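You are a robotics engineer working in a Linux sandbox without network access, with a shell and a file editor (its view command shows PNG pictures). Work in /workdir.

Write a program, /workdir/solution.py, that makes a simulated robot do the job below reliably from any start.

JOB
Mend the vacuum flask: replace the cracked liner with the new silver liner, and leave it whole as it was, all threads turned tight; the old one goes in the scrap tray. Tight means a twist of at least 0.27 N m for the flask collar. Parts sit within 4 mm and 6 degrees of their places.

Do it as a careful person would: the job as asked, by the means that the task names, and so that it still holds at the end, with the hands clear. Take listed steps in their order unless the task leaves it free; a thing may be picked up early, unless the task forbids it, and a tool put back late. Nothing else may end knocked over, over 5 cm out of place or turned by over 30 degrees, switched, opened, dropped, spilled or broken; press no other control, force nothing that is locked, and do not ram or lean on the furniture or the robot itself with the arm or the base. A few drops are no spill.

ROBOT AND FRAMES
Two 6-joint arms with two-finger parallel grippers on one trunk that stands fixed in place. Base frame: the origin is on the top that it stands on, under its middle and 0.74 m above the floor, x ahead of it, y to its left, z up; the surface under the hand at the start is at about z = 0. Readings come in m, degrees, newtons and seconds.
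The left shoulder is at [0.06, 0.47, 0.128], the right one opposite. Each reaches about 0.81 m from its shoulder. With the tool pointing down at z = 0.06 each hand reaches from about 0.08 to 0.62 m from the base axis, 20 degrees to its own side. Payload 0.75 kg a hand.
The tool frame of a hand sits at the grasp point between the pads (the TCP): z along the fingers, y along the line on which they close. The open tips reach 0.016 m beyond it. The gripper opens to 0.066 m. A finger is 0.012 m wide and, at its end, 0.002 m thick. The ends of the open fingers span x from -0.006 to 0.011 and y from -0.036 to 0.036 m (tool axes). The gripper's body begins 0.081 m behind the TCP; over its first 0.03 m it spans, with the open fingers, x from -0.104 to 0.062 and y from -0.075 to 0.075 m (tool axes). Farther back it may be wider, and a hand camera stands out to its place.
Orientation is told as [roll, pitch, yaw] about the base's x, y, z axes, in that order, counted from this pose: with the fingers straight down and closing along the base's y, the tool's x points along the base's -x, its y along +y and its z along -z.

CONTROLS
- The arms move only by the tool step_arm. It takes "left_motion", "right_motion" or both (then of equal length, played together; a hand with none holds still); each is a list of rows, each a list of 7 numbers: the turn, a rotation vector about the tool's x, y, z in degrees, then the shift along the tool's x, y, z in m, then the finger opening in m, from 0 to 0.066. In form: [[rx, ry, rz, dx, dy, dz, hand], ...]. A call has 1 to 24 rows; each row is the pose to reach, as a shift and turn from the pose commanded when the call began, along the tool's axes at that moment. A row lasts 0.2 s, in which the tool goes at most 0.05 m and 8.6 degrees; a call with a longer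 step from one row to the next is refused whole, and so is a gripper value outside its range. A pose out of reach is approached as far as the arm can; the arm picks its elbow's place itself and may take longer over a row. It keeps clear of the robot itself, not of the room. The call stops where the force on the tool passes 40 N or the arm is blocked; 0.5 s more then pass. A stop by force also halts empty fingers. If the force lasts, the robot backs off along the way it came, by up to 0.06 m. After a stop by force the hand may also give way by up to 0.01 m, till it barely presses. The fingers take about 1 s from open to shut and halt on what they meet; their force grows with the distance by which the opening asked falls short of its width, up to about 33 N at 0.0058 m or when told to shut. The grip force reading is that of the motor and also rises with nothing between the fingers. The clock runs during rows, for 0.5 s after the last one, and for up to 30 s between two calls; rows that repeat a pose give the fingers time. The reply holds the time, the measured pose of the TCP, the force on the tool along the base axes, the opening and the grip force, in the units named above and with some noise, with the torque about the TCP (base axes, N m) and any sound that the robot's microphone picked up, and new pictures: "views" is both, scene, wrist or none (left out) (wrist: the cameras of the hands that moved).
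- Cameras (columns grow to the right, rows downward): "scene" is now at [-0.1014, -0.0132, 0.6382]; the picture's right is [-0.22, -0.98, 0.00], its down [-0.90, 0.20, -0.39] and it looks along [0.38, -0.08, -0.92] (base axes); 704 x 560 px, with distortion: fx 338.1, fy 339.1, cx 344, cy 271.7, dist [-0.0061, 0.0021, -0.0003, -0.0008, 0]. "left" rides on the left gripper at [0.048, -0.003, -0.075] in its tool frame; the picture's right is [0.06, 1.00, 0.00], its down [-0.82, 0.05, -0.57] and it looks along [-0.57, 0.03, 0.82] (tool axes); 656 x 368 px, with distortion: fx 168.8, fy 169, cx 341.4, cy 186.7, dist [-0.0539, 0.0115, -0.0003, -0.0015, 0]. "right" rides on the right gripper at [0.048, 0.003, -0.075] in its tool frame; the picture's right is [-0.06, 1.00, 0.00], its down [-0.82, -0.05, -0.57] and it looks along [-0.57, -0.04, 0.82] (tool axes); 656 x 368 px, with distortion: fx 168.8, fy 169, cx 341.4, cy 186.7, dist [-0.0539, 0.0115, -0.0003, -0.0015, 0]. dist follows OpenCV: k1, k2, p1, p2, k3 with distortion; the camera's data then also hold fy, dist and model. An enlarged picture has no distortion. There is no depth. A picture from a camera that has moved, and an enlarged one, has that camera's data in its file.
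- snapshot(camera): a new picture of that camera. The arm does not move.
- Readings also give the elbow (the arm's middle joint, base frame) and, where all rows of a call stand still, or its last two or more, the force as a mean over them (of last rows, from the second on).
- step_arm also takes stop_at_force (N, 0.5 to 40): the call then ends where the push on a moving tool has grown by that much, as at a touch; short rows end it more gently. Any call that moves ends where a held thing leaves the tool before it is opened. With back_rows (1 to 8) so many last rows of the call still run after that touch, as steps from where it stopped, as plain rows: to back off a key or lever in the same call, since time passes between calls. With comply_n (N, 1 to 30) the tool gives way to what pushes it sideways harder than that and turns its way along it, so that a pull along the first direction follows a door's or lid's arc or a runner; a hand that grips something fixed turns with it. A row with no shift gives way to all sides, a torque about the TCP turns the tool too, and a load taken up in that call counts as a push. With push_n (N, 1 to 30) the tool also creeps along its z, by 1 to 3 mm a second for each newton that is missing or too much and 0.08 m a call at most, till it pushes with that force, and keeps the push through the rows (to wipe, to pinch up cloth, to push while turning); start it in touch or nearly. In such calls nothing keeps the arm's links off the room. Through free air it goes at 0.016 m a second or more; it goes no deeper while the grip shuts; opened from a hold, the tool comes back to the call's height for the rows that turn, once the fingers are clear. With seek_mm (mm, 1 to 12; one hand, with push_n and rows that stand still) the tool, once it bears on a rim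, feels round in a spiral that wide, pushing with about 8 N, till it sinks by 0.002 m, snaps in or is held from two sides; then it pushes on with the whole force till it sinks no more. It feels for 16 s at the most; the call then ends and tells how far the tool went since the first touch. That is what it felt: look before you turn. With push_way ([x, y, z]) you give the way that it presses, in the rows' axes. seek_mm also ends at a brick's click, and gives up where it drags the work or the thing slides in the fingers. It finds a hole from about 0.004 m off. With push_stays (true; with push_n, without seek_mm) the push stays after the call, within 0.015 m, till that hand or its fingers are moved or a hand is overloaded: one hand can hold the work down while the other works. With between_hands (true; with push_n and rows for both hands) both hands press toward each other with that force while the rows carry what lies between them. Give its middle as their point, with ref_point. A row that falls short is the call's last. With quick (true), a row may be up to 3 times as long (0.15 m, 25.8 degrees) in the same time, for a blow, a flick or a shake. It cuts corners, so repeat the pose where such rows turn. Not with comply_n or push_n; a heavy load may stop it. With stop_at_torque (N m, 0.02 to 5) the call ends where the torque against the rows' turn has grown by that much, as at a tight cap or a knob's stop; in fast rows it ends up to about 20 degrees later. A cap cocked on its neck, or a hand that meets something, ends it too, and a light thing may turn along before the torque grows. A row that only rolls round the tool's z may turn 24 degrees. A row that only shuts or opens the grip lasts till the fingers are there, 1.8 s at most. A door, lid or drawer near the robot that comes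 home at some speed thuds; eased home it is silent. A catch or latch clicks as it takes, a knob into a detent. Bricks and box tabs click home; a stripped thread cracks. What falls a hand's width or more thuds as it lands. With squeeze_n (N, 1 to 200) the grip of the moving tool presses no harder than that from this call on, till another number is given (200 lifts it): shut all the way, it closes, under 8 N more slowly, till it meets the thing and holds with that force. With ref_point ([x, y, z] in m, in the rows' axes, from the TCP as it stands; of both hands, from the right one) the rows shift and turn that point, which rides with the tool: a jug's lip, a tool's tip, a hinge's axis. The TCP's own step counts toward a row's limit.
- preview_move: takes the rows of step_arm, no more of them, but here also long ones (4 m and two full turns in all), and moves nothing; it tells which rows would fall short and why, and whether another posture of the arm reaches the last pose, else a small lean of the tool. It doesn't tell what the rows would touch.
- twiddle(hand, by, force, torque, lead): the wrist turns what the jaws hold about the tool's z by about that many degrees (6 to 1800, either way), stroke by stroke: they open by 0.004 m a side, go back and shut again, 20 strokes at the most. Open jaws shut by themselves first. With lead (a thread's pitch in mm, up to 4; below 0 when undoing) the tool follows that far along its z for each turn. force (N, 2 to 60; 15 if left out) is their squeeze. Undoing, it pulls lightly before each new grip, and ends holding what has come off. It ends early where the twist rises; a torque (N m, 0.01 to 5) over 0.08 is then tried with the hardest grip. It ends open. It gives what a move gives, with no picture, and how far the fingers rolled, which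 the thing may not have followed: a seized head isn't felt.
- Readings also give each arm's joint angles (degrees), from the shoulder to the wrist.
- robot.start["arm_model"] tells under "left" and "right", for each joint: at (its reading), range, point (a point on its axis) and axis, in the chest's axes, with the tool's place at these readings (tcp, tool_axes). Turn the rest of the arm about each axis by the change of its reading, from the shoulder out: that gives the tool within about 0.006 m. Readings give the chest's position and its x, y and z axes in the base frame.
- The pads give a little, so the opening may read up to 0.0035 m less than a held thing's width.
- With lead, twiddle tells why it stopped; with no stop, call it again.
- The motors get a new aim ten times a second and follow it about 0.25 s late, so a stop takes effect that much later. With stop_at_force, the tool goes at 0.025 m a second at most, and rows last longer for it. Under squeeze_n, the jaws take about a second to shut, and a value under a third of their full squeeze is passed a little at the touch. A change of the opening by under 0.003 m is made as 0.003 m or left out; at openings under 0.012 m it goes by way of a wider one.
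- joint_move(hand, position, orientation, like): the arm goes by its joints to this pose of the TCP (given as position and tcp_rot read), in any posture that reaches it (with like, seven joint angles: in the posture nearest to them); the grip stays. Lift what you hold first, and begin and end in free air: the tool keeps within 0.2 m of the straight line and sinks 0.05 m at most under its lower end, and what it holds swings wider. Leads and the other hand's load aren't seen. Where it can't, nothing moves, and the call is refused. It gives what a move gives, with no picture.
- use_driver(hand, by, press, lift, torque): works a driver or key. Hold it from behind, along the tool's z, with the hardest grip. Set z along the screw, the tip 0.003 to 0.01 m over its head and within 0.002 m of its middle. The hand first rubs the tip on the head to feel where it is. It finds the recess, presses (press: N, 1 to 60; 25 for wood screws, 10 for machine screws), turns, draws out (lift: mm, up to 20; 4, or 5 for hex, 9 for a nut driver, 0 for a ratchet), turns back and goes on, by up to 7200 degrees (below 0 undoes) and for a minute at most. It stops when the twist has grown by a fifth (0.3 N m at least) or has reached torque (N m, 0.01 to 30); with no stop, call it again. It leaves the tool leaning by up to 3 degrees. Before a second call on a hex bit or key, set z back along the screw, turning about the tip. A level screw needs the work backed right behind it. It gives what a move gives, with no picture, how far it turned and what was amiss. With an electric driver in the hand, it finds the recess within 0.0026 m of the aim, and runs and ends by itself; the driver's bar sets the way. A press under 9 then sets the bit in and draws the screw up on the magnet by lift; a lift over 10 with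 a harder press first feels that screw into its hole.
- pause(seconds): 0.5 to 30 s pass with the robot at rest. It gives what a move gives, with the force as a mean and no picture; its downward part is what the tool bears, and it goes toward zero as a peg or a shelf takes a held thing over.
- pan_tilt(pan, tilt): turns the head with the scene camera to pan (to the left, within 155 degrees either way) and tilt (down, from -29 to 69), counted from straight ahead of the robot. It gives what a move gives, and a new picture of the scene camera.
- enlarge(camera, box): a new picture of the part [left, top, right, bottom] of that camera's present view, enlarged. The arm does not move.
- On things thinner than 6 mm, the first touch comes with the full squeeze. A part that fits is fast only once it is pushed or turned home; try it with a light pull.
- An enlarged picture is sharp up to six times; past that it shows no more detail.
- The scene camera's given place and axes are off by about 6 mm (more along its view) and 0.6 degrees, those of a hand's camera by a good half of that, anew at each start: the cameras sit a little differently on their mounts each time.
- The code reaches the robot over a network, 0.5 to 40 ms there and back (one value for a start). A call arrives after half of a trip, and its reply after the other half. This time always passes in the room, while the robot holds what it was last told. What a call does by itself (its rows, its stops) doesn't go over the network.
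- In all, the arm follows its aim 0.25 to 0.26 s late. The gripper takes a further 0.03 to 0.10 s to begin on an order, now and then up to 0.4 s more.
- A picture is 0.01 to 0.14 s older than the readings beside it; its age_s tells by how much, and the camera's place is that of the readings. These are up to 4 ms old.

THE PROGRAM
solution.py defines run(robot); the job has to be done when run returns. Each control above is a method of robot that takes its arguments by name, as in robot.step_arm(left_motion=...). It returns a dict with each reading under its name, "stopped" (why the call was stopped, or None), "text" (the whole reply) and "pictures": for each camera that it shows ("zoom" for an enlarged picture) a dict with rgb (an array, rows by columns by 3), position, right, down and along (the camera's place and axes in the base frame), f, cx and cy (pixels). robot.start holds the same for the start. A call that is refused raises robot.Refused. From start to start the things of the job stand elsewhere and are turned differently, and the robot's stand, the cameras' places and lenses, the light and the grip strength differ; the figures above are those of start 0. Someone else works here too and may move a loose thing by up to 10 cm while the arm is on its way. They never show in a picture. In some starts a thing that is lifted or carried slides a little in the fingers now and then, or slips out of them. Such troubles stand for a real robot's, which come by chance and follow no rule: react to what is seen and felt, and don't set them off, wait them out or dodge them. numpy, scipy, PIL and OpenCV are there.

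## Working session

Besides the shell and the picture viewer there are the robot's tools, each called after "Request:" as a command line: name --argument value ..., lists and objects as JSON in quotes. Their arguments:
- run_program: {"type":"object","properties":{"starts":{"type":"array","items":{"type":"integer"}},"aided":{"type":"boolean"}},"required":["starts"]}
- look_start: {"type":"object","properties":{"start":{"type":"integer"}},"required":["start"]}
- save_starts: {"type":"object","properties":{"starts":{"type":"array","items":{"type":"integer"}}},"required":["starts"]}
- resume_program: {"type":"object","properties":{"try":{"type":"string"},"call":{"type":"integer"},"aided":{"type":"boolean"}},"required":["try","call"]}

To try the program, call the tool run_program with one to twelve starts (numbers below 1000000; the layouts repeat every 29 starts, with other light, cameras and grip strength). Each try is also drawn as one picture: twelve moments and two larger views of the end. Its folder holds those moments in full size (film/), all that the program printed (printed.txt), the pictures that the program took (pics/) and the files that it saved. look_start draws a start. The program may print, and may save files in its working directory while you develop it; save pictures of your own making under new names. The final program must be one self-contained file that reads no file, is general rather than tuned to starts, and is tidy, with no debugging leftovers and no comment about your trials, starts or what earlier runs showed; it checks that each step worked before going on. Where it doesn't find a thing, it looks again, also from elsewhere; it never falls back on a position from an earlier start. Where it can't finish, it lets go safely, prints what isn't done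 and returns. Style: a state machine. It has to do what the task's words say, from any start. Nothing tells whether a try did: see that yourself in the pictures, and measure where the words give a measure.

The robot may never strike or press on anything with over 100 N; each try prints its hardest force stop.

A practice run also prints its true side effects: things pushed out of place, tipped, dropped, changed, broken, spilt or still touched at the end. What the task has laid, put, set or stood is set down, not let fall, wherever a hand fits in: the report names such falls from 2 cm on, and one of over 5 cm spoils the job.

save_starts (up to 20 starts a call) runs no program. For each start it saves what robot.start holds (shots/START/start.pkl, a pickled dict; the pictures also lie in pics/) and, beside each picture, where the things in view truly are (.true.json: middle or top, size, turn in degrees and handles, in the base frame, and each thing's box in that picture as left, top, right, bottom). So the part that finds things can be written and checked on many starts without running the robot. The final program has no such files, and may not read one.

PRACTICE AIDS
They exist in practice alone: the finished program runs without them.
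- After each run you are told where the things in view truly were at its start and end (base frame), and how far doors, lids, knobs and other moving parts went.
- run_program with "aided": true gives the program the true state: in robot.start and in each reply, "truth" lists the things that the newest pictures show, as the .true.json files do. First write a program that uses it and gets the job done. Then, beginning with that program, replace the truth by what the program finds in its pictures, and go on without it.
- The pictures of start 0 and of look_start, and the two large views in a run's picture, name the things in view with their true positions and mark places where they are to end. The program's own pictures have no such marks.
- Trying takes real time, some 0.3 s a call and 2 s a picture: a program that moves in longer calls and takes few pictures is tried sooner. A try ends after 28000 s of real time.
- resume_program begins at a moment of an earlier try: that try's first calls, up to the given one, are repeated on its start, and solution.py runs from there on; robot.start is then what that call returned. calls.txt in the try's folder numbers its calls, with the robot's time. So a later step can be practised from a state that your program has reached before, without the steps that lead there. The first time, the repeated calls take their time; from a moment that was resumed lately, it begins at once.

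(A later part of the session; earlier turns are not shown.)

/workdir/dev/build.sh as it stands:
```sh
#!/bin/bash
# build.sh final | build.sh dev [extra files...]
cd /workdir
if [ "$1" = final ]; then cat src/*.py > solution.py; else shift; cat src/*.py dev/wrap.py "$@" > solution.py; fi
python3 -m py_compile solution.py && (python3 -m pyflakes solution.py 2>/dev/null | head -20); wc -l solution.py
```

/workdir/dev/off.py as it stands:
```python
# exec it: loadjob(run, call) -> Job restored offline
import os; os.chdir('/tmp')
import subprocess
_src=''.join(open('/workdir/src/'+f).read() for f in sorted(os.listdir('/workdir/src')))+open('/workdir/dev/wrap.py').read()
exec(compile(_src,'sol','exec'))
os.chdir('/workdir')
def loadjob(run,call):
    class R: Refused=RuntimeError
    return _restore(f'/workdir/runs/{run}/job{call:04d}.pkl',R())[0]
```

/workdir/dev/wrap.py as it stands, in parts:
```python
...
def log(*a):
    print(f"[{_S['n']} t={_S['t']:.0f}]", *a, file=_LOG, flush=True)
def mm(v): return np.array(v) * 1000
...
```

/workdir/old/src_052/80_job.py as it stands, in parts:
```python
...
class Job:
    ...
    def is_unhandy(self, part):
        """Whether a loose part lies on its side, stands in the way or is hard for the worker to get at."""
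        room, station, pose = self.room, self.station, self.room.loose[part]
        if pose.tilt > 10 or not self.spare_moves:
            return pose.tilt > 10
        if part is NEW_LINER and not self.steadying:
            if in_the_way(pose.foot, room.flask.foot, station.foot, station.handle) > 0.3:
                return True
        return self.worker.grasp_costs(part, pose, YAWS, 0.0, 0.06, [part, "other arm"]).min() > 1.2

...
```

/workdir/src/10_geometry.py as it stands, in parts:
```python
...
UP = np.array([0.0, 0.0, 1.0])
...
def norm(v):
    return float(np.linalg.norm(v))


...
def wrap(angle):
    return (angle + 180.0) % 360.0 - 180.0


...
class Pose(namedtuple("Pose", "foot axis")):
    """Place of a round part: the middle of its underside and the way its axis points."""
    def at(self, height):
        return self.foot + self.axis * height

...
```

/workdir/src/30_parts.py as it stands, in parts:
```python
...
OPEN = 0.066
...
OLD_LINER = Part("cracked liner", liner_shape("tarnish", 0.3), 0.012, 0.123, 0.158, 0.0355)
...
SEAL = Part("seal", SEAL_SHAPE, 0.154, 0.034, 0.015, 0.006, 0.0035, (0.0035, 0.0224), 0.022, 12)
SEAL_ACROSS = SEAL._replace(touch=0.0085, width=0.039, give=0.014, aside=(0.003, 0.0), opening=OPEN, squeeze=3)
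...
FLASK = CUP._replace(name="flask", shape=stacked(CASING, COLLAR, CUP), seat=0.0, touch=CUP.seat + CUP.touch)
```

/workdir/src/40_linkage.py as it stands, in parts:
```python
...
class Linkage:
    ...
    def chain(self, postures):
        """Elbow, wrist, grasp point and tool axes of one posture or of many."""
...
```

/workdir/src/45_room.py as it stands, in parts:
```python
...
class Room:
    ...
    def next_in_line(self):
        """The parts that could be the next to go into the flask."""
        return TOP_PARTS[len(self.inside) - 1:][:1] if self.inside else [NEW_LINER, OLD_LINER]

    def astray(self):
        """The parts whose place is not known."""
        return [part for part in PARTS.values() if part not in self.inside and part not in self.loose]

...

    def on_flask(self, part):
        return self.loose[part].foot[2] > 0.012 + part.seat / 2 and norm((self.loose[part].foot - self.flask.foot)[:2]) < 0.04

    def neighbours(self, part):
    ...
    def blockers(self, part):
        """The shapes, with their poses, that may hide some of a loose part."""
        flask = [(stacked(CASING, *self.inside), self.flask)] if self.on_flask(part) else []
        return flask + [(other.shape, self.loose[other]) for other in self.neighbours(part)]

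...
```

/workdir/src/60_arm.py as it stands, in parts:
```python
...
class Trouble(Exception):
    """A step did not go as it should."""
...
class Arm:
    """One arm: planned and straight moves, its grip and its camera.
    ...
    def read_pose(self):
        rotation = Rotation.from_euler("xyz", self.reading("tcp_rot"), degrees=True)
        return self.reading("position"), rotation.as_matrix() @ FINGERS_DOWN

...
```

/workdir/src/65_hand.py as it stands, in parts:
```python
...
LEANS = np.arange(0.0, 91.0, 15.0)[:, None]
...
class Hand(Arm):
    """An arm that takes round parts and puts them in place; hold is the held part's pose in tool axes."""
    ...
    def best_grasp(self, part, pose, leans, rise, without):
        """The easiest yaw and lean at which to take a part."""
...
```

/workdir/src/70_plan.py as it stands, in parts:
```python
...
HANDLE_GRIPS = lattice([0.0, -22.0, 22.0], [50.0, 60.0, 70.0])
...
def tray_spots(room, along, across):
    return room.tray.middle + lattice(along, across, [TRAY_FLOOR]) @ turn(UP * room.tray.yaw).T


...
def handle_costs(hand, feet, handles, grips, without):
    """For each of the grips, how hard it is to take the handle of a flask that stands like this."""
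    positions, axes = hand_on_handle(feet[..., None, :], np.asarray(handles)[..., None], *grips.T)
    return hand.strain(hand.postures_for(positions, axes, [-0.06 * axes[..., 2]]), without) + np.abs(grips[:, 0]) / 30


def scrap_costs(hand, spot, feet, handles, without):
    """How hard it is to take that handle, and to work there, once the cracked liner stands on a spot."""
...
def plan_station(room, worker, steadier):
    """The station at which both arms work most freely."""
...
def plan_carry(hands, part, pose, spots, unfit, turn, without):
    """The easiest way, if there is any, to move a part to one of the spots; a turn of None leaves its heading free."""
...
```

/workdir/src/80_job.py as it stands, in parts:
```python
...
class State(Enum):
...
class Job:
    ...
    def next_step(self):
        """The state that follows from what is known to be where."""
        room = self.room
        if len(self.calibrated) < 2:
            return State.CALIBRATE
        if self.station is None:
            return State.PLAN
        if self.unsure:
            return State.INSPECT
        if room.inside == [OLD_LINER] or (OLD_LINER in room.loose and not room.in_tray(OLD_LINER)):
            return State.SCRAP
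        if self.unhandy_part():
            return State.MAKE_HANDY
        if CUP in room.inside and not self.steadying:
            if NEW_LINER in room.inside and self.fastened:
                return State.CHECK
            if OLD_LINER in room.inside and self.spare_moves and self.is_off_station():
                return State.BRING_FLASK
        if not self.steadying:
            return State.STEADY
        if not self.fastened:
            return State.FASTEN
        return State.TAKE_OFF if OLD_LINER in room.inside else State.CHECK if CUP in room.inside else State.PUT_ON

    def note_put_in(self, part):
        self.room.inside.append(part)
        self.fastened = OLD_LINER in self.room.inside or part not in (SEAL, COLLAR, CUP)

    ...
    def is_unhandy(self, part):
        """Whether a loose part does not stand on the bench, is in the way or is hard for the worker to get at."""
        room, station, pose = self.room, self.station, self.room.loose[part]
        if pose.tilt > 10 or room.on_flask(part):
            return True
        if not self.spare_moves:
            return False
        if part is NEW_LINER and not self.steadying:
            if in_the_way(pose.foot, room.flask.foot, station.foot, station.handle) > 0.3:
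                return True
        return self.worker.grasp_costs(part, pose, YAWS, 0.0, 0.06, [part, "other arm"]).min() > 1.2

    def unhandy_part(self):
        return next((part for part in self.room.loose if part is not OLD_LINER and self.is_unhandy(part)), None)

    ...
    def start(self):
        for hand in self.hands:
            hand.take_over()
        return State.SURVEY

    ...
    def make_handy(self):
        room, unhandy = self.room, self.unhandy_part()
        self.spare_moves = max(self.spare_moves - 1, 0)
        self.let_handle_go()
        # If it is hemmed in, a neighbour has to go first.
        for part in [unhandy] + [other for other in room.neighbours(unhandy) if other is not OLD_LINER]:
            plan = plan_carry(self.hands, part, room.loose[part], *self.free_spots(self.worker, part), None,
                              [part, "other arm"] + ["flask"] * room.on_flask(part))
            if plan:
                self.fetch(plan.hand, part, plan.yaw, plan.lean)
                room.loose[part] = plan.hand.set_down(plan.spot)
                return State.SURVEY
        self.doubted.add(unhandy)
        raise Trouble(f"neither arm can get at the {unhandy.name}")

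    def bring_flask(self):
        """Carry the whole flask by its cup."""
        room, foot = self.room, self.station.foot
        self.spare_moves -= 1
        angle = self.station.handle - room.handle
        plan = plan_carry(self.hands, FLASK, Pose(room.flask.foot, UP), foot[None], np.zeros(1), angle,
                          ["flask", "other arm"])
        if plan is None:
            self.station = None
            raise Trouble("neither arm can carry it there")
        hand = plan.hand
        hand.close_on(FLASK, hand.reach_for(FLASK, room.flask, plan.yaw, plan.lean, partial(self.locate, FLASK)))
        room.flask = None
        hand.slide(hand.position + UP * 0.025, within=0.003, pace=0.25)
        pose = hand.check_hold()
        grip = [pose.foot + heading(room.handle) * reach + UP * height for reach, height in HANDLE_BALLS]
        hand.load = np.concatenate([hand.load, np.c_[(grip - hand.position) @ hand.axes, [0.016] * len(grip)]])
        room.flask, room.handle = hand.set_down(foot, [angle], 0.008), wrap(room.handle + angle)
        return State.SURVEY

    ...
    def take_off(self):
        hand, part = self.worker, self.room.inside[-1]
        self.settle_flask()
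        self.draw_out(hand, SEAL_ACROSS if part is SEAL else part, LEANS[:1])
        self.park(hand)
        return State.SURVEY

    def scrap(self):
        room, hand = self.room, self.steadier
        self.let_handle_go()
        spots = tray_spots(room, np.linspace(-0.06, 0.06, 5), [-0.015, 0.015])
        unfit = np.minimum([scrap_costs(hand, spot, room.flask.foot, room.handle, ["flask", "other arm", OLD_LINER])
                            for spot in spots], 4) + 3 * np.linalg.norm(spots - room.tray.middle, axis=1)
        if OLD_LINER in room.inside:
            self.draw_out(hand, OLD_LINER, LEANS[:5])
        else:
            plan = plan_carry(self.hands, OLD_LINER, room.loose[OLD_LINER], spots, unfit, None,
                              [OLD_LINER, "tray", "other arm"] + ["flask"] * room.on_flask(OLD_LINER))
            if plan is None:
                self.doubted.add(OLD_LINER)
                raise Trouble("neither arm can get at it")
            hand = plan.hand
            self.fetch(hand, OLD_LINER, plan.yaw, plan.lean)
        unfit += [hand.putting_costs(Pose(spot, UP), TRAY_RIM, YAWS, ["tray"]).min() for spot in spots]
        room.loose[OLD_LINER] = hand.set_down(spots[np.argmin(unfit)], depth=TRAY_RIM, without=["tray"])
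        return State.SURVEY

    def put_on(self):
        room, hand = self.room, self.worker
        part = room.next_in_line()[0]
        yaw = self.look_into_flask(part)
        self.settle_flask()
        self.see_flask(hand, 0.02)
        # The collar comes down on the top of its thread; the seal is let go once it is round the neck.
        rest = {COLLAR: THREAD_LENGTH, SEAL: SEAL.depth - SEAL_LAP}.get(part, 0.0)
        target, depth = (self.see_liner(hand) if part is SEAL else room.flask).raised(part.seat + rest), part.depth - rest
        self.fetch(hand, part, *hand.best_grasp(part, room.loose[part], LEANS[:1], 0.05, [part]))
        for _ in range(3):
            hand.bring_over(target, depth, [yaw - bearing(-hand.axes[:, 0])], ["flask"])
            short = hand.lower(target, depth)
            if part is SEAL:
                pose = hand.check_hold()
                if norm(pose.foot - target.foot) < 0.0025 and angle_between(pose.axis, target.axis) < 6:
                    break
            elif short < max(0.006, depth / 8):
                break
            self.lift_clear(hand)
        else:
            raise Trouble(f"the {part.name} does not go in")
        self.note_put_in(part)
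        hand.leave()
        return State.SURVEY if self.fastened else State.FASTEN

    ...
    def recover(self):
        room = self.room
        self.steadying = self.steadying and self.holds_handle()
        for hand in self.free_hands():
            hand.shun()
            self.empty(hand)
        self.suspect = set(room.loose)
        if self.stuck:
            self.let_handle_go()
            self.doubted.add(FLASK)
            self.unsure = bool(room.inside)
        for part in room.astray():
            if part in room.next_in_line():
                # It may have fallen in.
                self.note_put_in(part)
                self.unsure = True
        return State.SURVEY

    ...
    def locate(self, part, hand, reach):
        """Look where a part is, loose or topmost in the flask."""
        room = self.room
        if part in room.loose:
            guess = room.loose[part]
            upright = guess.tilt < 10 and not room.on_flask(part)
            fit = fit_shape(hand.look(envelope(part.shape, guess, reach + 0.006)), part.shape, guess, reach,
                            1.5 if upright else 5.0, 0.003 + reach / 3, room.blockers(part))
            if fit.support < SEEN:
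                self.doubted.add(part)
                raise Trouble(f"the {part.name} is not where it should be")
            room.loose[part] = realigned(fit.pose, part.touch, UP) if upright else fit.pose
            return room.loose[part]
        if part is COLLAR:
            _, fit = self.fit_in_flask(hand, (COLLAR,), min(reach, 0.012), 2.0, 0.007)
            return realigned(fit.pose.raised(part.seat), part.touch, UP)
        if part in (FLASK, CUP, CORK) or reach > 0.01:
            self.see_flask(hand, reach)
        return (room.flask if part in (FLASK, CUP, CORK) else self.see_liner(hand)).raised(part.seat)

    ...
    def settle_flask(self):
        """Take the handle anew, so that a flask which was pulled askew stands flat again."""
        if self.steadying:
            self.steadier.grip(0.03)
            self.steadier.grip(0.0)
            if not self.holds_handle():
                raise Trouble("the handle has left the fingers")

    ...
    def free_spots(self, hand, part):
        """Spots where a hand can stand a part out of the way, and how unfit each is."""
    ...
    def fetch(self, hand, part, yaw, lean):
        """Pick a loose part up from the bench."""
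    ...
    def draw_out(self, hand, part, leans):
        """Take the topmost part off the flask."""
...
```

```bash
cd /workdir; python3 - <<'EOF'
def sub(f, a, b):
    s = open('src/'+f).read()
    assert s.count(a) == 1, (f, a, s.count(a))
    open('src/'+f, 'w').write(s.replace(a, b))
J = '80_job.py'
sub(J, '''        angle = self.station.handle - room.handle
        plan = plan_carry(self.hands, FLASK, Pose(room.flask.foot, UP), foot[None], np.zeros(1), angle,
                          ["flask", "other arm"])
        if plan is None:
            self.station = None
            raise Trouble("neither arm can carry it there")
''', '''        for angle in wrap(self.station.handle - room.handle) * np.array([1.0, 0.5]):
            if plan := plan_carry(self.hands, FLASK, Pose(room.flask.foot, UP), foot[None], np.zeros(1), angle,
                                  ["flask", "other arm"]):
                break
        else:
            raise Trouble("neither arm can carry it there")
''')
sub(J, '''        """Whether a loose part does not stand on the bench, is in the way or is hard for the worker to get at."""
        room, station, pose = self.room, self.station, self.room.loose[part]
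        if pose.tilt > 10 or room.on_flask(part):
            return True
        if not self.spare_moves:
            return False
''', '''        """Whether a loose part lies on its side, stands in the way or is hard for the worker to get at."""
        room, station, pose = self.room, self.station, self.room.loose[part]
        if pose.tilt > 10 or not self.spare_moves:
            return pose.tilt > 10
''')
sub(J, '''        if self.unhandy_part():
            return State.MAKE_HANDY
''', '''        if room.lodged():
            return State.TAKE_OFF if self.steadying else State.STEADY
        if self.unhandy_part():
            return State.MAKE_HANDY
''')
sub(J, '''            plan = plan_carry(self.hands, part, room.loose[part], *self.free_spots(self.worker, part), None,
                              [part, "other arm"] + ["flask"] * room.on_flask(part))
            if plan:
''', '''            if plan := plan_carry(self.hands, part, room.loose[part], *self.free_spots(self.worker, part), None,
                                  [part, "other arm"]):
''')
sub(J, '''        hand, part = self.worker, self.room.inside[-1]
        self.settle_flask()
        self.draw_out(hand, SEAL_ACROSS if part is SEAL else part, LEANS[:1])
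''', '''        room, hand = self.room, self.worker
        self.settle_flask()
        if part := room.lodged():
            self.fetch(hand, part, *hand.best_grasp(part, room.loose[part], LEANS[:3], 0.05, [part, "flask"]))
        else:
            self.draw_out(hand, SEAL_ACROSS if room.inside[-1] is SEAL else room.inside[-1], LEANS[:1])
''')
sub(J, '''[OLD_LINER, "tray", "other arm"] + ["flask"] * room.on_flask(OLD_LINER))''', '''[OLD_LINER, "tray", "other arm"] + ["flask"] * (room.lodged() is OLD_LINER))''')
sub(J, 'guess.tilt < 10 and not room.on_flask(part)', 'guess.tilt < 10 and part is not room.lodged()')
sub(J, '''        for part in room.astray():
            if part in room.next_in_line():
                # It may have fallen in.
                self.note_put_in(part)
                self.unsure = True
''', '''        # A part that has left the fingers may have fallen into its place.
        for part in [part for part in room.astray() if part in room.next_in_line()][:1]:
            self.note_put_in(part)
            self.unsure = True
''')
sub('45_room.py', '''    def on_flask(self, part):
        return self.loose[part].foot[2] > 0.012 + part.seat / 2 and norm((self.loose[part].foot - self.flask.foot)[:2]) < 0.04
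''', '''    def lodged(self):
        """The loose part, if there is one, that has caught on top of the flask."""
        return next((part for part, pose in self.loose.items()
                     if pose.foot[2] > 0.015 + part.seat / 2 and norm((pose.foot - self.flask.foot)[:2]) < 0.04), None)
''')
sub('45_room.py', 'if self.on_flask(part) else []', 'if part is self.lodged() else []')
EOF
grep -h -B4 -A3 "left the tool" runs/05[12]_start*/log.txt | grep -v "slide n" | cut -c1-330 | head -70
```

```text
[44 t=93]   L 1r p=[164.4  -1.2 208.6] q=[76.9 27.2 55.   1.6 99.2  2.3] F=[0.6, -2.6, 0.2] Mz=0.02 gap=57.1/33 {'squeeze_n': 200}  
[45 t=94]   L 6r p=[164.6  -2.1 224.1] q=[ 76.8  28.6  49.8   1.7 103.4   2.3] F=[-3.4, 10.0, -7.9] Mz=-0.01 gap=57.1/33   
[46 t=94]   fit#15 cream+red+cream+red top=[158.7  -6.  231.1] d=[-0.8  0.4  0.7] ax=[-0.3 -0.1] sup=0.75 sc=0.66
[46 t=94]  > check_hold flask touch@[ 3.1 -1.1  8.1] tilt [ 0.1 -0.5]
[47 t=100]   L 20r p=[202.3 114.6 237.7] q=[67.1  4.6 82.6  2.1 92.9 66.2] F=[1.0, -1.6, 1.6] Mz=0.0 gap=0.0/24  stopped in row 17 (left hand): the held thing left the tool; the commanded pose is now the measured one stopped in row 17 (left hand): the held thing left the tool; the commanded pose is now the measured one
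[47 t=100] !! TROUBLE the left arm was stopped in row 17 (left hand): the held thing left the tool; the commanded pose is now the measured one
[47 t=100] == RECOVER inside=['cracked liner', 'seal', 'collar', 'cork', 'cup']
[48 t=101]   L 4r p=[202.4 114.5 238.1] q=[67.2  4.6 82.5  2.  92.9 66.3] F=[2.1, -1.8, -3.8] Mz=0.01 gap=0.0/24   
[49 t=102]   L 4r p=[202.5 114.3 238.5] q=[67.2  4.5 82.5  2.  92.9 66.3] F=[0.1, -1.5, -2.8] Mz=0.0 gap=0.0/24   
--
[320 t=563]   R 4r p=[146.5 133.7 222.1] q=[83.9 24.1 67.4 -8.6 46.9 15.1] F=[-0.3, -0.7, -5.7] Mz=0.01 gap=35.6/33   
[321 t=564]   R 5r p=[145.4 133.7 230.8] q=[84.  24.1 65.7 -8.6 48.7 15.2] F=[1.4, 0.6, -5.9] Mz=0.03 gap=35.6/33   
[322 t=566]   R 5r p=[144.6 133.9 237.7] q=[84.  24.  64.6 -8.1 49.7 14.4] F=[0.2, 2.2, -5.9] Mz=0.03 gap=35.6/33   
[323 t=568]   R 5r p=[145.  133.8 248.7] q=[84.1 24.  62.7 -8.1 51.3 14.4] F=[0.2, -1.4, -6.5] Mz=0.05 gap=35.6/33   
[324 t=569]   R 4r p=[145.  133.8 262.2] q=[84.  23.9 60.3 -7.7 53.3 13.8] F=[-0.3, -5.5, -3.3] Mz=-0.01 gap=0.0/25  stopped in row 4 (right hand): the held thing left the tool; the commanded pose is now the measured one stopped in row 4 (right hand): the held thing left the tool; the commanded pose is now the measured one
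[324 t=569] !! TROUBLE the right arm was stopped in row 4 (right hand): the held thing left the tool; the commanded pose is now the measured one
[324 t=569] == RECOVER inside=[]
[325 t=571]   L 4r p=[277.2 428.7 340.4] q=[ 12.9 -21.4  89.7  -2.6 112.7  14.6] F=[-0.8, -1.2, -1.5] Mz=-0.01 gap=66.1/0   
[326 t=572]   L 4r p=[276.9 428.9 340.6] q=[ 12.9 -21.4  89.7  -2.6 112.8  14.6] F=[1.1, -1.0, -0.8] Mz=0.01 gap=66.1/0   
--
[238 t=418]   R 4r p=[ 155.4 -112.3  198.1] q=[ 75.    1.8  93.6   0.2  83.9 -26.5] F=[0.2, 2.1, -2.2] Mz=0.03 gap=50.3/4   
[239 t=420]   R 4r p=[ 155.4 -112.1  202.6] q=[ 74.9   1.5  93.1   0.2  84.3 -26.5] F=[-0.1, 1.4, -4.5] Mz=-0.01 gap=50.2/4   
[240 t=422]   R 4r p=[ 155.6 -112.3  205. ] q=[ 74.9   1.7  92.3   0.4  85.3 -26.6] F=[-0.4, -1.8, -0.7] Mz=0.03 gap=49.6/4   
[241 t=424]   R 5r p=[ 155.8 -112.9  208.8] q=[ 74.9   1.5  91.8   0.1  85.8 -26.6] F=[1.1, 3.7, -4.0] Mz=-0.02 gap=47.7/3   
[242 t=426]   R 4r p=[ 156.5 -111.7  214. ] q=[ 74.8   1.8  90.5   0.2  87.  -26.6] F=[0.5, 2.3, 0.9] Mz=0.01 gap=28.1/0  stopped in row 4 (right hand): the held thing left the tool; the commanded pose is now the measured one stopped in row 4 (right hand): the held thing left the tool; the commanded pose is now the measured one
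[243 t=428]   R 5r p=[ 155.5 -112.6  224.2] q=[ 74.9   0.9  89.6   0.3  87.8 -26.6] F=[-1.0, -0.1, -5.2] Mz=-0.01 gap=3.4/0   
[243 t=428]  > feel short -6.3 off [-0.6 -0.7  6.3]
[244 t=429]   R 1r p=[ 155.5 -112.6  225.1] q=[ 74.9   0.9  89.6   0.3  87.9 -26.6] F=[0.2, -0.2, -4.6] Mz=-0.01 gap=0.0/23 {'squeeze_n': 15}  
--
[431 t=724]   R 1r p=[  -5.8 -335.3  166. ] q=[112.7 -39.9 135.8   2.5  84.7 -26.1] F=[2.4, -1.0, 4.5] Mz=0.07 gap=34.8/33 {'squeeze_n': 200}  
[432 t=726]   R 5r p=[  -5.8 -335.2  180.9] q=[112.8 -39.9 132.9   2.4  87.9 -26. ] F=[-0.1, 1.0, -5.0] Mz=-0.02 gap=34.8/33   
[433 t=726]   fit#60 None top=[   1.  -332.2  190.8] d=[-0.6 -0.4  0. ] ax=[-0.6  0.1] sup=0.88 sc=0.66
[433 t=726]  > check_hold new liner touch@[2.3 0.5 7. ] tilt [-0.1  0.3]
[434 t=729]   R 13r p=[ -32.4 -269.   253. ] q=[112.5 -25.3 109.9   2.5  96.4 -26.5] F=[0.0, 0.4, -1.2] Mz=-0.01 gap=0.0/24  stopped in row 6 (right hand): the held thing left the tool; the commanded pose is now the measured one stopped in row 6 (right hand): the held thing left the tool; the commanded pose is now the measured o
[434 t=729] !! TROUBLE the right arm was stopped in row 6 (right hand): the held thing left the tool; the commanded pose is now the measured one
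[434 t=729] == RECOVER inside=[]
[435 t=730]   R 4r p=[ -32.9 -268.6  253. ] q=[112.6 -25.3 109.9   2.4  96.2 -26.5] F=[-0.7, 2.4, -2.1] Mz=0.02 gap=0.0/23   
[436 t=732]   R 4r p=[ -33.5 -268.8  253.4] q=[112.7 -25.3 109.9   2.4  96.2 -26.3] F=[-0.1, -1.0, -3.6] Mz=0.01 gap=0.0/23   
--
[280 t=495]   R 4r p=[  95.9 -135.7  174.1] q=[ 82.5  -3.5 104.5   2.4  78.8 -24.8] F=[0.3, 0.9, 3.8] Mz=0.02 gap=66.0/0   
[281 t=497]   R 4r p=[  93.  -135.8  168.3] q=[ 82.7  -3.2 105.4   2.8  77.9 -25.2] F=[0.1, 1.0, 3.5] Mz=0.01 gap=66.0/0   
[281 t=497]  > feel short -0.5 off [-1.9  0.6 -0.5]
[282 t=498]   R 1r p=[  93.2 -136.1  166.1] q=[ 82.7  -3.2 105.8   2.8  77.5 -25.2] F=[0.3, -0.5, 3.2] Mz=0.04 gap=52.5/4 {'squeeze_n': 3}  
[283 t=500]   R 5r p=[  93.5 -136.3  169.6] q=[ 82.7  -3.3 105.2   2.6  78.3 -25. ] F=[-1.3, 0.1, 0.4] Mz=0.01 gap=50.2/3  stopped in row 5 (right hand): the held thing left the tool; the commanded pose is now the measured one stopped in row 5 (right hand): the held thing left the tool; the commanded pose is now the measured one
[284 t=502]   R 5r p=[  93.2 -136.1  178.7] q=[ 82.8  -4.1 104.4   2.6  79.2 -24.9] F=[-0.1, 1.1, -4.2] Mz=0.02 gap=50.2/2   
[285 t=503]   R 4r p=[  93.1 -135.7  181.7] q=[ 82.8  -4.1 103.7   2.7  79.9 -24.9] F=[-0.9, -7.2, -3.3] Mz=-0.05 gap=50.2/2   
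[286 t=504]   R 4r p=[  93.3 -135.7  184.7] q=[ 82.8  -4.  103.1   2.7  80.6 -24.9] F=[-0.9, -6.2, -3.0] Mz=-0.04 gap=50.2/3   
```

```bash
cd /workdir; cat > dev/slip.py <<'EOF'
# simulated slips (dev only): SLIP_P = chance per (part, phase); SLIP_ONLY limits the parts
SLIP_P, SLIP_ONLY, SLIP_H = 0.35, None, (0.02, 0.06)
_SL = {"done": set(), "rng": None, "z": {}}
_close = Hand.close_on
def _cl(self, part, pose):
    _close(self, part, pose)
    if _SL["rng"] is None:
        _SL["rng"] = np.random.default_rng(int(abs(sum(self.rig.robot.start["left_joint angles"]) + 7 * sum(self.rig.robot.start["right_joint angles"])) * 1000))
    key = (part.name, OLD_LINER in self.room.inside and part is not OLD_LINER)
    if key not in _SL["done"]:
        _SL["done"].add(key)
        if _SL["rng"].random() < SLIP_P and (SLIP_ONLY is None or key in SLIP_ONLY):
            _SL["z"][part.name] = self.read_pose[0][2] + _SL["rng"].uniform(*SLIP_H) * (0.6 if part is FLASK else 1)
Hand.close_on = _cl
_send = Arm.send
def _sd(self, aims, **options):
    z = _SL["z"].get(self.part.name) if self.part else None
    if z is not None and self.holding:
        high = np.flatnonzero(self.drive.chain(aims)[2][:, 2] - self.drive.chain(self.aim)[2][2] + self.read_pose[0][2] > z)
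        if len(high):
            del _SL["z"][self.part.name]
            _send(self, aims[:high[0] + 1], **options)
            log("!! SIMULATED SLIP", self.part.name, mm(self.position))
            self.opening = min(self.gap + (0.016 if self.part is SEAL_ACROSS else 0.005), OPEN)
            _send(self, self.aim[None])
            self.opening = 0.0
            with suppress(Trouble): _send(self, self.aim[None])
            raise Trouble("SIM the held thing left the tool")
    return _send(self, aims, **options)
Arm.send = _sd
EOF
cat dev/sum.sh; dev/build.sh dev
cat > /tmp/t.py <<'EOF'
exec(open('/workdir/dev/off.py').read())
import time
for run in ('052_start40','052_start13','052_start34'):
    import glob,re
    calls=[int(re.match(r'\[(\d+)',l).group(1)) for l in open(f'/workdir/runs/{run}/log.txt') if '== PLAN' in l or '== SCRAP' in l]
    Station=namedtuple("Station","foot handle scrap",defaults=(0,))
    j=loadjob(run,calls[0])
    for h in j.hands: h.shunned=[]
    t=time.time(); print(run, plan_station(j.room,j.worker,j.steadier), time.time()-t)
    j=loadjob(run,calls[1]); room=j.room
    for h in j.hands: h.shunned=[]
    print(' was',j.station, room.flask.foot, room.handle)
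    spots = tray_spots(room, np.linspace(-0.06, 0.06, 5), [-0.015, 0.015])
    print(' scrap',np.round([scrap_costs(j.steadier, spot, room.flask.foot, room.handle, ["flask", "other arm", OLD_LINER]) for spot in spots],2).tolist())
    print(' grips',handle_costs(j.steadier, room.flask.foot, room.handle, HANDLE_GRIPS, ["flask","other arm"]).round(2).tolist())
EOF
python3 /tmp/t.py
```

```text
#!/bin/bash
# sum.sh RUNPREFIX : one-screen digest of each try
for r in /workdir/runs/$1_start*; do
echo "$(basename $r): $(grep -c '' $r/calls.txt) calls; lower: $(grep '> lower' $r/log.txt | sed -E 's/.*short ([-0-9.]+).*/\1/' | tr '\n' ' ')"
echo "   collar: $(grep -E '> grip_collar|> twist_against' $r/log.txt | sed -E 's/.*height /h/; s/.*peak /T/' | tr '\n' ' ')"
echo "   minsup: $(grep -E 'fit#' $r/log.txt | sed -E 's/.*fit#([0-9]+) ([^ ]+) .*sup=([0-9.]+).*/\3 #\1:\2/' | sort | head -5 | tr '\n' ' ') maxF: $(grep -oE 'F=\[[^]]*\]' $r/log.txt | tr -d 'F=[],' | awk '{f=sqrt($1*$1+$2*$2+$3*$3); if(f>m)m=f} END{print int(m)}') $(grep -oE 'heard: [a-z ]+' $r/log.txt | sed 's/heard: //' | tr '\n' ',')"
grep TROUBLE $r/log.txt | cut -c1-120
done
2492 solution.py
052_start40 Station(foot=array([ 0.1, -0.1,  0. ]), handle=np.float64(53.75172907052604), scrap=0) 0.28545594215393066
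 was Station(foot=array([ 0.1, -0.1,  0. ]), handle=np.float64(53.75172907052604), scrap=-0.05) [ 0.1 -0.1  0. ] 52.0
 scrap [inf, inf, inf, inf, 0.52, 0.06, 0.0, 0.0, 0.0, 0.0]
 grips [0.0, 0.06, 0.72, 0.73, 2.09, inf, 0.73, 0.86, 1.83]
052_start13 Station(foot=array([0.2, 0.1, 0. ]), handle=np.float64(-83.34872711328744), scrap=0) 0.2081584930419922
 was Station(foot=array([0.2, 0.1, 0. ]), handle=np.float64(-93.34872711328744), scrap=-0.05) [ 0.2  0.1 -0. ] 266.0
 scrap [0.0, 0.17, 0.0, 0.0, 0.0, 0.0, 0.0, 0.0, 0.0, 0.0]
 grips [0.15, 0.0, 0.0, 0.76, 0.73, 0.76, 0.73, 0.73, 0.73]
052_start34 Station(foot=array([ 0.1, -0.1,  0. ]), handle=np.float64(58.27589282707528), scrap=0) 0.20885300636291504
 was Station(foot=array([ 0.1, -0.1,  0. ]), handle=np.float64(58.27589282707528), scrap=-0.05) [ 0.1 -0.1  0. ] 59.0
 scrap [0.0, 0.0, 0.0, 0.0, 0.0, 0.0, 0.0, 0.0, 0.0, 0.0]
 grips [0.0, 0.0, 0.0, 0.73, 0.73, 0.94, 0.73, 0.73, 0.73]
```

Request:
run_program --starts '[29,30,34,39,40,37,38,41,42,43,44,45]' --aided true

```text
start 29: the program ran to its end; ended at 1267 s after 815 calls; force stops 0; side effects: none; picture: runs/053_start29/film.png
truly, at the start (base frame, m): flask casing middle [0.126, -0.126, 0.068], turned -105.0 degrees; new silver liner middle [0.0, -0.33, 0.088], turned 3.0 degrees; flask collar middle [0.133, -0.102, 0.157], turned -105.0 degrees; flask cup middle [0.133, -0.102, 0.194], turned -105.0 degrees; scrap top [0.128, 0.231, 0.004], turned -60.0 degrees; leaflet middle [0.348, -0.162, 0.133], turned -99.0 degrees; liner holder middle [0.102, -0.3, 0.02], turned -90.0 degrees
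truly, at the end (base frame, m): flask casing middle [0.151, -0.092, 0.068], turned 52.0 degrees; flask collar middle [0.135, -0.112, 0.157], turned -123.0 degrees; flask cup middle [0.135, -0.112, 0.194], turned 42.0 degrees; cracked liner middle [0.112, 0.23, 0.092], turned 59.0 degrees; leaflet middle [0.348, -0.162, 0.133], turned -99.0 degrees; liner holder middle [0.102, -0.3, 0.02], turned -90.0 degrees; scrap tray middle [0.128, 0.231, 0.02], turned -60.0 degrees
The flask is mended, and the cracked liner is in the scrap tray.

start 30: the program ran to its end; ended at 1197 s after 776 calls; force stops 0; side effects: none; picture: runs/053_start30/film.png
truly, at the start (base frame, m): flask casing middle [0.212, -0.095, 0.068], turned -6.0 degrees; new silver liner middle [0.192, -0.197, 0.088], turned 172.0 degrees; flask collar middle [0.187, -0.092, 0.157], turned -6.0 degrees; flask cup middle [0.187, -0.092, 0.194], turned -6.0 degrees; scrap top [0.098, 0.218, 0.004], turned -84.0 degrees; leaflet middle [0.463, -0.01, 0.133], turned -76.0 degrees; liner holder middle [0.202, -0.3, 0.02], turned -90.0 degrees; scrap tray middle [0.098, 0.218, 0.02], turned -84.0 degrees
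truly, at the end (base frame, m): flask casing middle [0.13, -0.104, 0.068], turned 56.0 degrees; new silver liner middle [0.115, -0.125, 0.1], turned 168.0 degrees; flask collar middle [0.116, -0.125, 0.157], turned -145.0 degrees; flask cup middle [0.116, -0.125, 0.194], turned 71.0 degrees; cracked liner middle [0.12, 0.21, 0.092], turned 74.0 degrees; scrap top [0.098, 0.218, 0.004], turned -84.0 degrees; liner holder middle [0.202, -0.3, 0.02], turned -90.0 degrees; scrap tray middle [0.098, 0.218, 0.02], turned -84.0 degrees
The flask is mended, and the cracked liner is in the scrap tray.

start 34: the program ran to its end; ended at 1291 s after 830 calls; force stops 0; side effects: none; picture: runs/053_start34/film.png
truly, at the start (base frame, m): flask casing middle [0.233, -0.012, 0.068], turned -133.0 degrees; new silver liner middle [0.089, -0.197, 0.088], turned 85.0 degrees; flask collar middle [0.25, 0.006, 0.157], turned -133.0 degrees; flask cup middle [0.25, 0.006, 0.194], turned -133.0 degrees; scrap top [0.086, 0.206, 0.004], turned -100.0 degrees; leaflet middle [0.466, 0.017, 0.133], turned -85.0 degrees; liner holder middle [0.202, -0.25, 0.02], turned -90.0 degrees; scrap tray middle [0.086, 0.206, 0.02], turned -100.0 degrees
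truly, at the end (base frame, m): flask casing middle [0.157, -0.058, 0.068], turned 60.0 degrees; flask collar middle [0.144, -0.08, 0.157], turned -83.0 degrees; flask cup middle [0.144, -0.08, 0.194], turned 44.0 degrees; cracked liner middle [0.112, 0.2, 0.092], turned 66.0 degrees; scrap top [0.086, 0.206, 0.004], turned -100.0 degrees; liner holder middle [0.202, -0.25, 0.02], turned -90.0 degrees; scrap tray middle [0.086, 0.206, 0.02], turned -100.0 degrees
Could not take the topmost part off: the right arm was stopped in row 9 (right hand): the held thing left the tool; the commanded pose is now the measured one.
The flask is mended, and the cracked liner is in the scrap tray.

start 39: the program ran to its end; ended at 1190 s after 771 calls; force stops 0; side effects: none; picture: runs/053_start39/film.png
truly, at the start (base frame, m): flask casing middle [0.186, -0.062, 0.068], turned -133.0 degrees; new silver liner middle [-0.032, -0.1, 0.088], turned 104.0 degrees; flask collar middle [0.204, -0.044, 0.157], turned -133.0 degrees; flask cup middle [0.204, -0.044, 0.194], turned -133.0 degrees; scrap top [0.265, 0.279, 0.004], turned -111.0 degrees; leaflet middle [0.431, -0.145, 0.133], turned -84.0 degrees; scrap tray middle [0.265, 0.279, 0.02], turned -111.0 degrees; liner holder middle [0.152, -0.25, 0.02], turned -90.0 degrees
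truly, at the end (base frame, m): flask casing middle [0.123, -0.075, 0.068], turned 56.0 degrees; flask collar middle [0.109, -0.096, 0.157], turned -81.0 degrees; flask cup middle [0.109, -0.096, 0.194], turned 72.0 degrees; cracked liner middle [0.279, 0.279, 0.092], turned 107.0 degrees; scrap top [0.265, 0.279, 0.004], turned -111.0 degrees; scrap tray middle [0.265, 0.279, 0.02], turned -111.0 degrees; liner holder middle [0.152, -0.25, 0.02], turned -90.0 degrees; leaflet middle [0.431, -0.145, 0.133], turned -84.0 degrees
The flask is mended, and the cracked liner is in the scrap tray.

start 40: the program ran to its end; ended at 1193 s after 763 calls; force stops 0; side effects: none; picture: runs/053_start40/film.png
truly, at the start (base frame, m): flask casing middle [0.156, -0.098, 0.068], turned -46.0 degrees; new silver liner middle [0.269, -0.33, 0.088], turned -88.0 degrees; flask collar middle [0.138, -0.08, 0.157], turned -46.0 degrees; flask cup middle [0.138, -0.08, 0.194], turned -46.0 degrees; scrap top [0.158, 0.133, 0.004], turned -96.0 degrees; liner holder middle [0.202, -0.25, 0.02], turned -90.0 degrees; leaflet middle [0.381, -0.004, 0.133], turned -88.0 degrees
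truly, at the end (base frame, m): flask casing middle [0.092, -0.108, 0.068], turned 50.0 degrees; flask collar middle [0.076, -0.128, 0.157], turned 143.0 degrees; flask cup middle [0.076, -0.128, 0.194], turned 66.0 degrees; cracked liner middle [0.157, 0.169, 0.092], turned 69.0 degrees; scrap top [0.158, 0.133, 0.004], turned -96.0 degrees; liner holder middle [0.202, -0.25, 0.02], turned -90.0 degrees
The flask is mended, and the cracked liner is in the scrap tray.

start 37: the program ran to its end; ended at 1191 s after 757 calls; force stops 0; side effects: none; picture: runs/053_start37/film.png
truly, at the start (base frame, m): flask casing middle [0.221, -0.061, 0.068], turned -58.0 degrees; new silver liner middle [0.335, -0.252, 0.088], turned 162.0 degrees; flask collar middle [0.208, -0.04, 0.157], turned -58.0 degrees; flask cup middle [0.208, -0.04, 0.194], turned -58.0 degrees; scrap top [0.08, 0.207, 0.004], turned -96.0 degrees; leaflet middle [0.442, 0.06, 0.133], turned -93.0 degrees; liner holder middle [0.202, -0.25, 0.02], turned -90.0 degrees; scrap tray middle [0.08, 0.207, 0.02], turned -96.0 degrees
truly, at the end (base frame, m): flask casing middle [0.084, -0.115, 0.068], turned 51.0 degrees; new silver liner middle [0.067, -0.134, 0.1], turned -160.0 degrees; flask collar middle [0.068, -0.134, 0.157], turned 1.0 degrees; flask cup middle [0.068, -0.134, 0.194], turned 52.0 degrees; cracked liner middle [0.069, 0.215, 0.092], turned 56.0 degrees; liner holder middle [0.202, -0.25, 0.02], turned -90.0 degrees; scrap tray middle [0.08, 0.206, 0.02], turned -96.0 degrees
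The flask is mended, and the cracked liner is in the scrap tray.

start 38: the program ran to its end; ended at 1552 s after 970 calls; force stops 0; side effects: none; picture: runs/053_start38/film.png
truly, at the start (base frame, m): flask casing middle [0.196, -0.123, 0.068], turned -92.0 degrees; new silver liner middle [0.027, -0.218, 0.088], turned 73.0 degrees; flask collar middle [0.197, -0.098, 0.157], turned -92.0 degrees; flask cup middle [0.197, -0.098, 0.194], turned -92.0 degrees; scrap top [0.033, 0.193, 0.004], turned -92.0 degrees; liner holder middle [0.152, -0.3, 0.02], turned -90.0 degrees; leaflet middle [0.402, -0.03, 0.133], turned -79.0 degrees
truly, at the end (base frame, m): flask casing middle [0.174, -0.092, 0.068], turned 56.0 degrees; flask collar middle [0.16, -0.113, 0.157], turned -97.0 degrees; flask cup middle [0.16, -0.113, 0.194], turned 45.0 degrees; cracked liner middle [0.045, 0.19, 0.092], turned 49.0 degrees; liner holder middle [0.152, -0.3, 0.02], turned -90.0 degrees
Could not put the next part in: the right arm was stopped in row 6 (right hand): the held thing left the tool; the commanded pose is now the measured one.
Could not put the next part in: the seal is not where it should be.
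Could not put the next part in: the seal does not go in.
The flask is mended, and the cracked liner is in the scrap tray.

start 41: the program ran to its end; ended at 1179 s after 759 calls; force stops 0; side effects: none; picture: runs/053_start41/film.png
truly, at the start (base frame, m): flask casing middle [0.185, 0.059, 0.068], turned 7.0 degrees; new silver liner middle [-0.011, 0.17, 0.088], turned -74.0 degrees; flask collar middle [0.16, 0.056, 0.157], turned 7.0 degrees; flask cup middle [0.16, 0.056, 0.194], turned 7.0 degrees; scrap top [0.156, -0.151, 0.004], turned 83.0 degrees; scrap tray middle [0.156, -0.151, 0.02], turned 83.0 degrees; liner holder middle [0.098, 0.25, 0.02], turned 90.0 degrees
truly, at the end (base frame, m): flask casing middle [0.219, 0.092, 0.068], turned -74.0 degrees; flask collar middle [0.212, 0.117, 0.157], turned 138.0 degrees; flask cup middle [0.212, 0.117, 0.194], turned -84.0 degrees; cracked liner middle [0.139, -0.178, 0.092], turned -63.0 degrees; scrap top [0.156, -0.151, 0.004], turned 83.0 degrees; liner holder middle [0.098, 0.25, 0.02], turned 90.0 degrees; scrap tray middle [0.156, -0.151, 0.02], turned 83.0 degrees
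The flask is mended, and the cracked liner is in the scrap tray.

start 42: the program ran to its end; ended at 1200 s after 751 calls; force stops 0; side effects: none; picture: runs/053_start42/film.png
truly, at the start (base frame, m): flask casing middle [0.138, -0.005, 0.068], turned -174.0 degrees; new silver liner middle [-0.152, 0.185, 0.088], turned 24.0 degrees; flask collar middle [0.163, -0.003, 0.157], turned -174.0 degrees; flask cup middle [0.163, -0.003, 0.194], turned -174.0 degrees; scrap top [0.04, -0.195, 0.004], turned 94.0 degrees; scrap tray middle [0.04, -0.195, 0.02], turned 94.0 degrees
truly, at the end (base frame, m): flask casing middle [0.202, 0.092, 0.068], turned -87.0 degrees; flask collar middle [0.2, 0.118, 0.157], turned 87.0 degrees; flask cup middle [0.2, 0.118, 0.194], turned -85.0 degrees; cracked liner middle [0.051, -0.204, 0.092], turned -67.0 degrees; scrap top [0.04, -0.195, 0.004], turned 94.0 degrees
The flask is mended, and the cracked liner is in the scrap tray.

start 43: the program ran to its end; ended at 1238 s after 767 calls; force stops 0; side effects: none; picture: runs/053_start43/film.png
truly, at the start (base frame, m): flask casing middle [0.114, 0.03, 0.068], turned 81.0 degrees; new silver liner middle [-0.023, 0.141, 0.088], turned 81.0 degrees; flask collar middle [0.11, 0.005, 0.157], turned 81.0 degrees; flask cup middle [0.11, 0.005, 0.194], turned 81.0 degrees; scrap top [0.18, -0.225, 0.004], turned 95.0 degrees; scrap tray middle [0.18, -0.225, 0.02], turned 95.0 degrees
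truly, at the end (base frame, m): flask casing middle [0.125, 0.113, 0.068], turned -84.0 degrees; flask collar middle [0.123, 0.139, 0.157], turned -10.0 degrees; flask cup middle [0.123, 0.139, 0.194], turned -84.0 degrees; cracked liner middle [0.201, -0.223, 0.092], turned -105.0 degrees; scrap top [0.18, -0.225, 0.004], turned 95.0 degrees; scrap tray middle [0.18, -0.225, 0.02], turned 95.0 degrees; liner holder middle [0.048, 0.3, 0.02], turned 90.0 degrees; red sign middle [0.206, -0.78, 0.09], turned 90.0 degrees
The flask is mended, and the cracked liner is in the scrap tray.

start 44: the program ran to its end; ended at 1208 s after 770 calls; force stops 0; side effects: none; picture: runs/053_start44/film.png
truly, at the start (base frame, m): flask casing middle [0.149, -0.06, 0.068], turned -75.0 degrees; new silver liner middle [-0.016, -0.22, 0.088], turned 77.0 degrees; flask collar middle [0.142, -0.036, 0.157], turned -75.0 degrees; flask cup middle [0.142, -0.036, 0.194], turned -75.0 degrees; scrap top [0.151, 0.198, 0.004], turned -107.0 degrees; leaflet middle [0.393, -0.129, 0.133], turned -88.0 degrees; scrap tray middle [0.151, 0.198, 0.02], turned -107.0 degrees; liner holder middle [0.152, -0.3, 0.02], turned -90.0 degrees
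truly, at the end (base frame, m): flask casing middle [0.137, -0.097, 0.068], turned 53.0 degrees; flask collar middle [0.122, -0.117, 0.157], turned -55.0 degrees; flask cup middle [0.122, -0.117, 0.194], turned 57.0 degrees; cracked liner middle [0.165, 0.205, 0.092], turned 75.0 degrees; scrap top [0.151, 0.198, 0.004], turned -107.0 degrees; liner holder middle [0.152, -0.3, 0.02], turned -90.0 degrees; leaflet middle [0.393, -0.129, 0.133], turned -88.0 degrees; scrap tray middle [0.151, 0.198, 0.02], turned -107.0 degrees
The flask is mended, and the cracked liner is in the scrap tray.

start 45: the program ran to its end; ended at 1457 s after 924 calls; force stops 0; side effects: none; picture: runs/053_start45/film.png
truly, at the start (base frame, m): flask casing middle [0.091, -0.125, 0.068], turned -102.0 degrees; new silver liner middle [0.286, -0.438, 0.032], turned 34.0 degrees; flask collar middle [0.096, -0.1, 0.157], turned -102.0 degrees; flask cup middle [0.096, -0.1, 0.194], turned -102.0 degrees; scrap top [0.214, 0.206, 0.004], turned -76.0 degrees; liner holder middle [0.189, -0.28, 0.02], turned -64.0 degrees; leaflet middle [0.443, -0.023, 0.133], turned -86.0 degrees; scrap tray middle [0.214, 0.206, 0.02], turned -76.0 degrees
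truly, at the end (base frame, m): flask casing middle [0.099, -0.114, 0.068], turned 57.0 degrees; flask collar middle [0.085, -0.136, 0.157], turned -84.0 degrees; flask cup middle [0.085, -0.136, 0.194], turned 41.0 degrees; cracked liner middle [0.2, 0.218, 0.092], turned 89.0 degrees; scrap top [0.214, 0.206, 0.004], turned -76.0 degrees; liner holder middle [0.189, -0.28, 0.02], turned -64.0 degrees; scrap tray middle [0.214, 0.206, 0.02], turned -76.0 degrees
Could not stand a loose part where it is handy: the right arm was stopped in row 6 (right hand): the held thing left the tool; the commanded pose is now the measured one.
Could not put the next part in: the seal is not where it should be.
Could not put the next part in: the cup does not show in the fingers.
The flask is mended, and the cracked liner is in the scrap tray.
```

```bash
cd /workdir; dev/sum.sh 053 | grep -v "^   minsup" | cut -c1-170
```

```text
053_start29: 815 calls; lower: -0.3 -0.6 -0.8 -2.2 0.4 2.2 2.8 -0.4 0.6 0.1 0.5 
   collar: h0.0 h2.3 h5.8 h8.7 h8.0 T0.13 h4.3 T0.13 h0.6 T0.39 h0.3 T0.61 
053_start30: 776 calls; lower: -1.6 -0.9 1.0 0.8 -0.8 -0.1 0.1 0.3 -0.4 -1.4 0.5 1.1 
   collar: h0.0 h1.5 h5.1 h8.4 h7.8 T0.14 h4.2 T0.12 h1.0 T0.49 h-0.1 T0.63 
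053_start34: 830 calls; lower: 1.8 -1.7 -1.3 -1.8 1.6 2.7 0.5 -0.7 1.4 0.8 1.5 
   collar: h0.0 h2.0 h5.3 h8.0 h7.6 T0.11 h4.1 T0.13 h0.7 T0.36 h-0.2 T0.75 
[216 t=386] !! TROUBLE the right arm was stopped in row 9 (right hand): the held thing left the tool; the commanded pose
053_start37: 757 calls; lower: 0.2 -0.1 -0.6 -1.4 0.7 1.2 0.1 0.7 -0.1 1.2 0.7 
   collar: h0.0 h1.8 h5.9 h8.0 h8.5 T0.12 h4.5 T0.13 h0.8 T0.40 h0.5 T0.53 
053_start38: 970 calls; lower: 0.0 0.8 0.4 -0.2 3.7 1.6 9.7 -0.9 0.2 0.3 -0.3 -0.9 -1.1 0.6 1.3 
   collar: h0.0 h2.1 h5.4 h8.1 h7.7 T0.13 h4.0 T0.14 h0.7 T0.36 h-0.0 T0.56 
[442 t=729] !! TROUBLE the right arm was stopped in row 6 (right hand): the held thing left the tool; the commanded pose
[470 t=772] !! TROUBLE the seal is not where it should be
[577 t=955] !! TROUBLE the seal does not go in
053_start39: 771 calls; lower: -0.2 -0.3 0.1 -1.6 -1.0 2.9 0.2 -0.1 -1.9 0.5 -0.3 
   collar: h0.0 h3.0 h5.7 h8.1 h7.7 T0.13 h4.5 T0.13 h1.4 T0.35 h-0.0 T0.73 
053_start40: 763 calls; lower: 0.4 -0.3 -1.8 -1.0 -2.7 -1.0 -0.4 1.0 0.2 -1.2 0.6 1.3 
   collar: h0.0 h2.8 h6.1 h8.5 T0.11 h4.8 T0.11 h1.1 T0.37 h0.7 T0.74 
053_start41: 759 calls; lower: -0.6 -0.6 -1.2 -1.3 0.2 1.3 2.5 -0.3 -0.9 -0.4 1.2 
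   collar: h0.0 h1.9 h5.5 h8.1 h8.3 T0.12 h6.0 T0.11 h1.5 T0.31 h0.2 T0.57 
053_start42: 751 calls; lower: -1.0 -0.7 -1.6 -2.4 1.1 0.9 2.4 -1.1 0.8 0.1 1.7 
   collar: h0.0 h2.4 h5.9 h8.6 h8.5 T0.13 h5.0 T0.15 h1.3 T0.32 h0.5 T0.64 
053_start43: 767 calls; lower: -0.9 -0.5 -0.3 -1.3 1.9 0.8 -0.6 -0.8 -0.5 -0.6 0.3 
   collar: h0.0 h1.6 h5.2 h7.8 h7.8 T0.15 h5.4 T0.15 h2.2 T0.37 h0.1 T0.70 
053_start44: 770 calls; lower: -0.5 0.3 0.1 -0.3 2.8 0.5 1.6 0.3 -1.4 0.1 1.6 
   collar: h0.0 h3.3 h5.6 h8.1 h8.2 T0.13 h4.6 T0.12 h1.1 T0.35 h0.3 T0.55 
053_start45: 924 calls; lower: 1.9 -0.2 -0.8 -1.0 -1.7 5.1 -0.3 0.5 -0.9 -0.9 1.0 -0.7 1.6 
   collar: h0.0 h2.2 h5.9 h8.1 h8.1 T0.12 h4.6 T0.14 h0.9 T0.45 h0.5 T0.69 
[53 t=108] !! TROUBLE the right arm was stopped in row 6 (right hand): the held thing left the tool; the commanded pose 
[533 t=885] !! TROUBLE the seal is not where it should be
[828 t=1305] !! TROUBLE the cup does not show in the fingers
```

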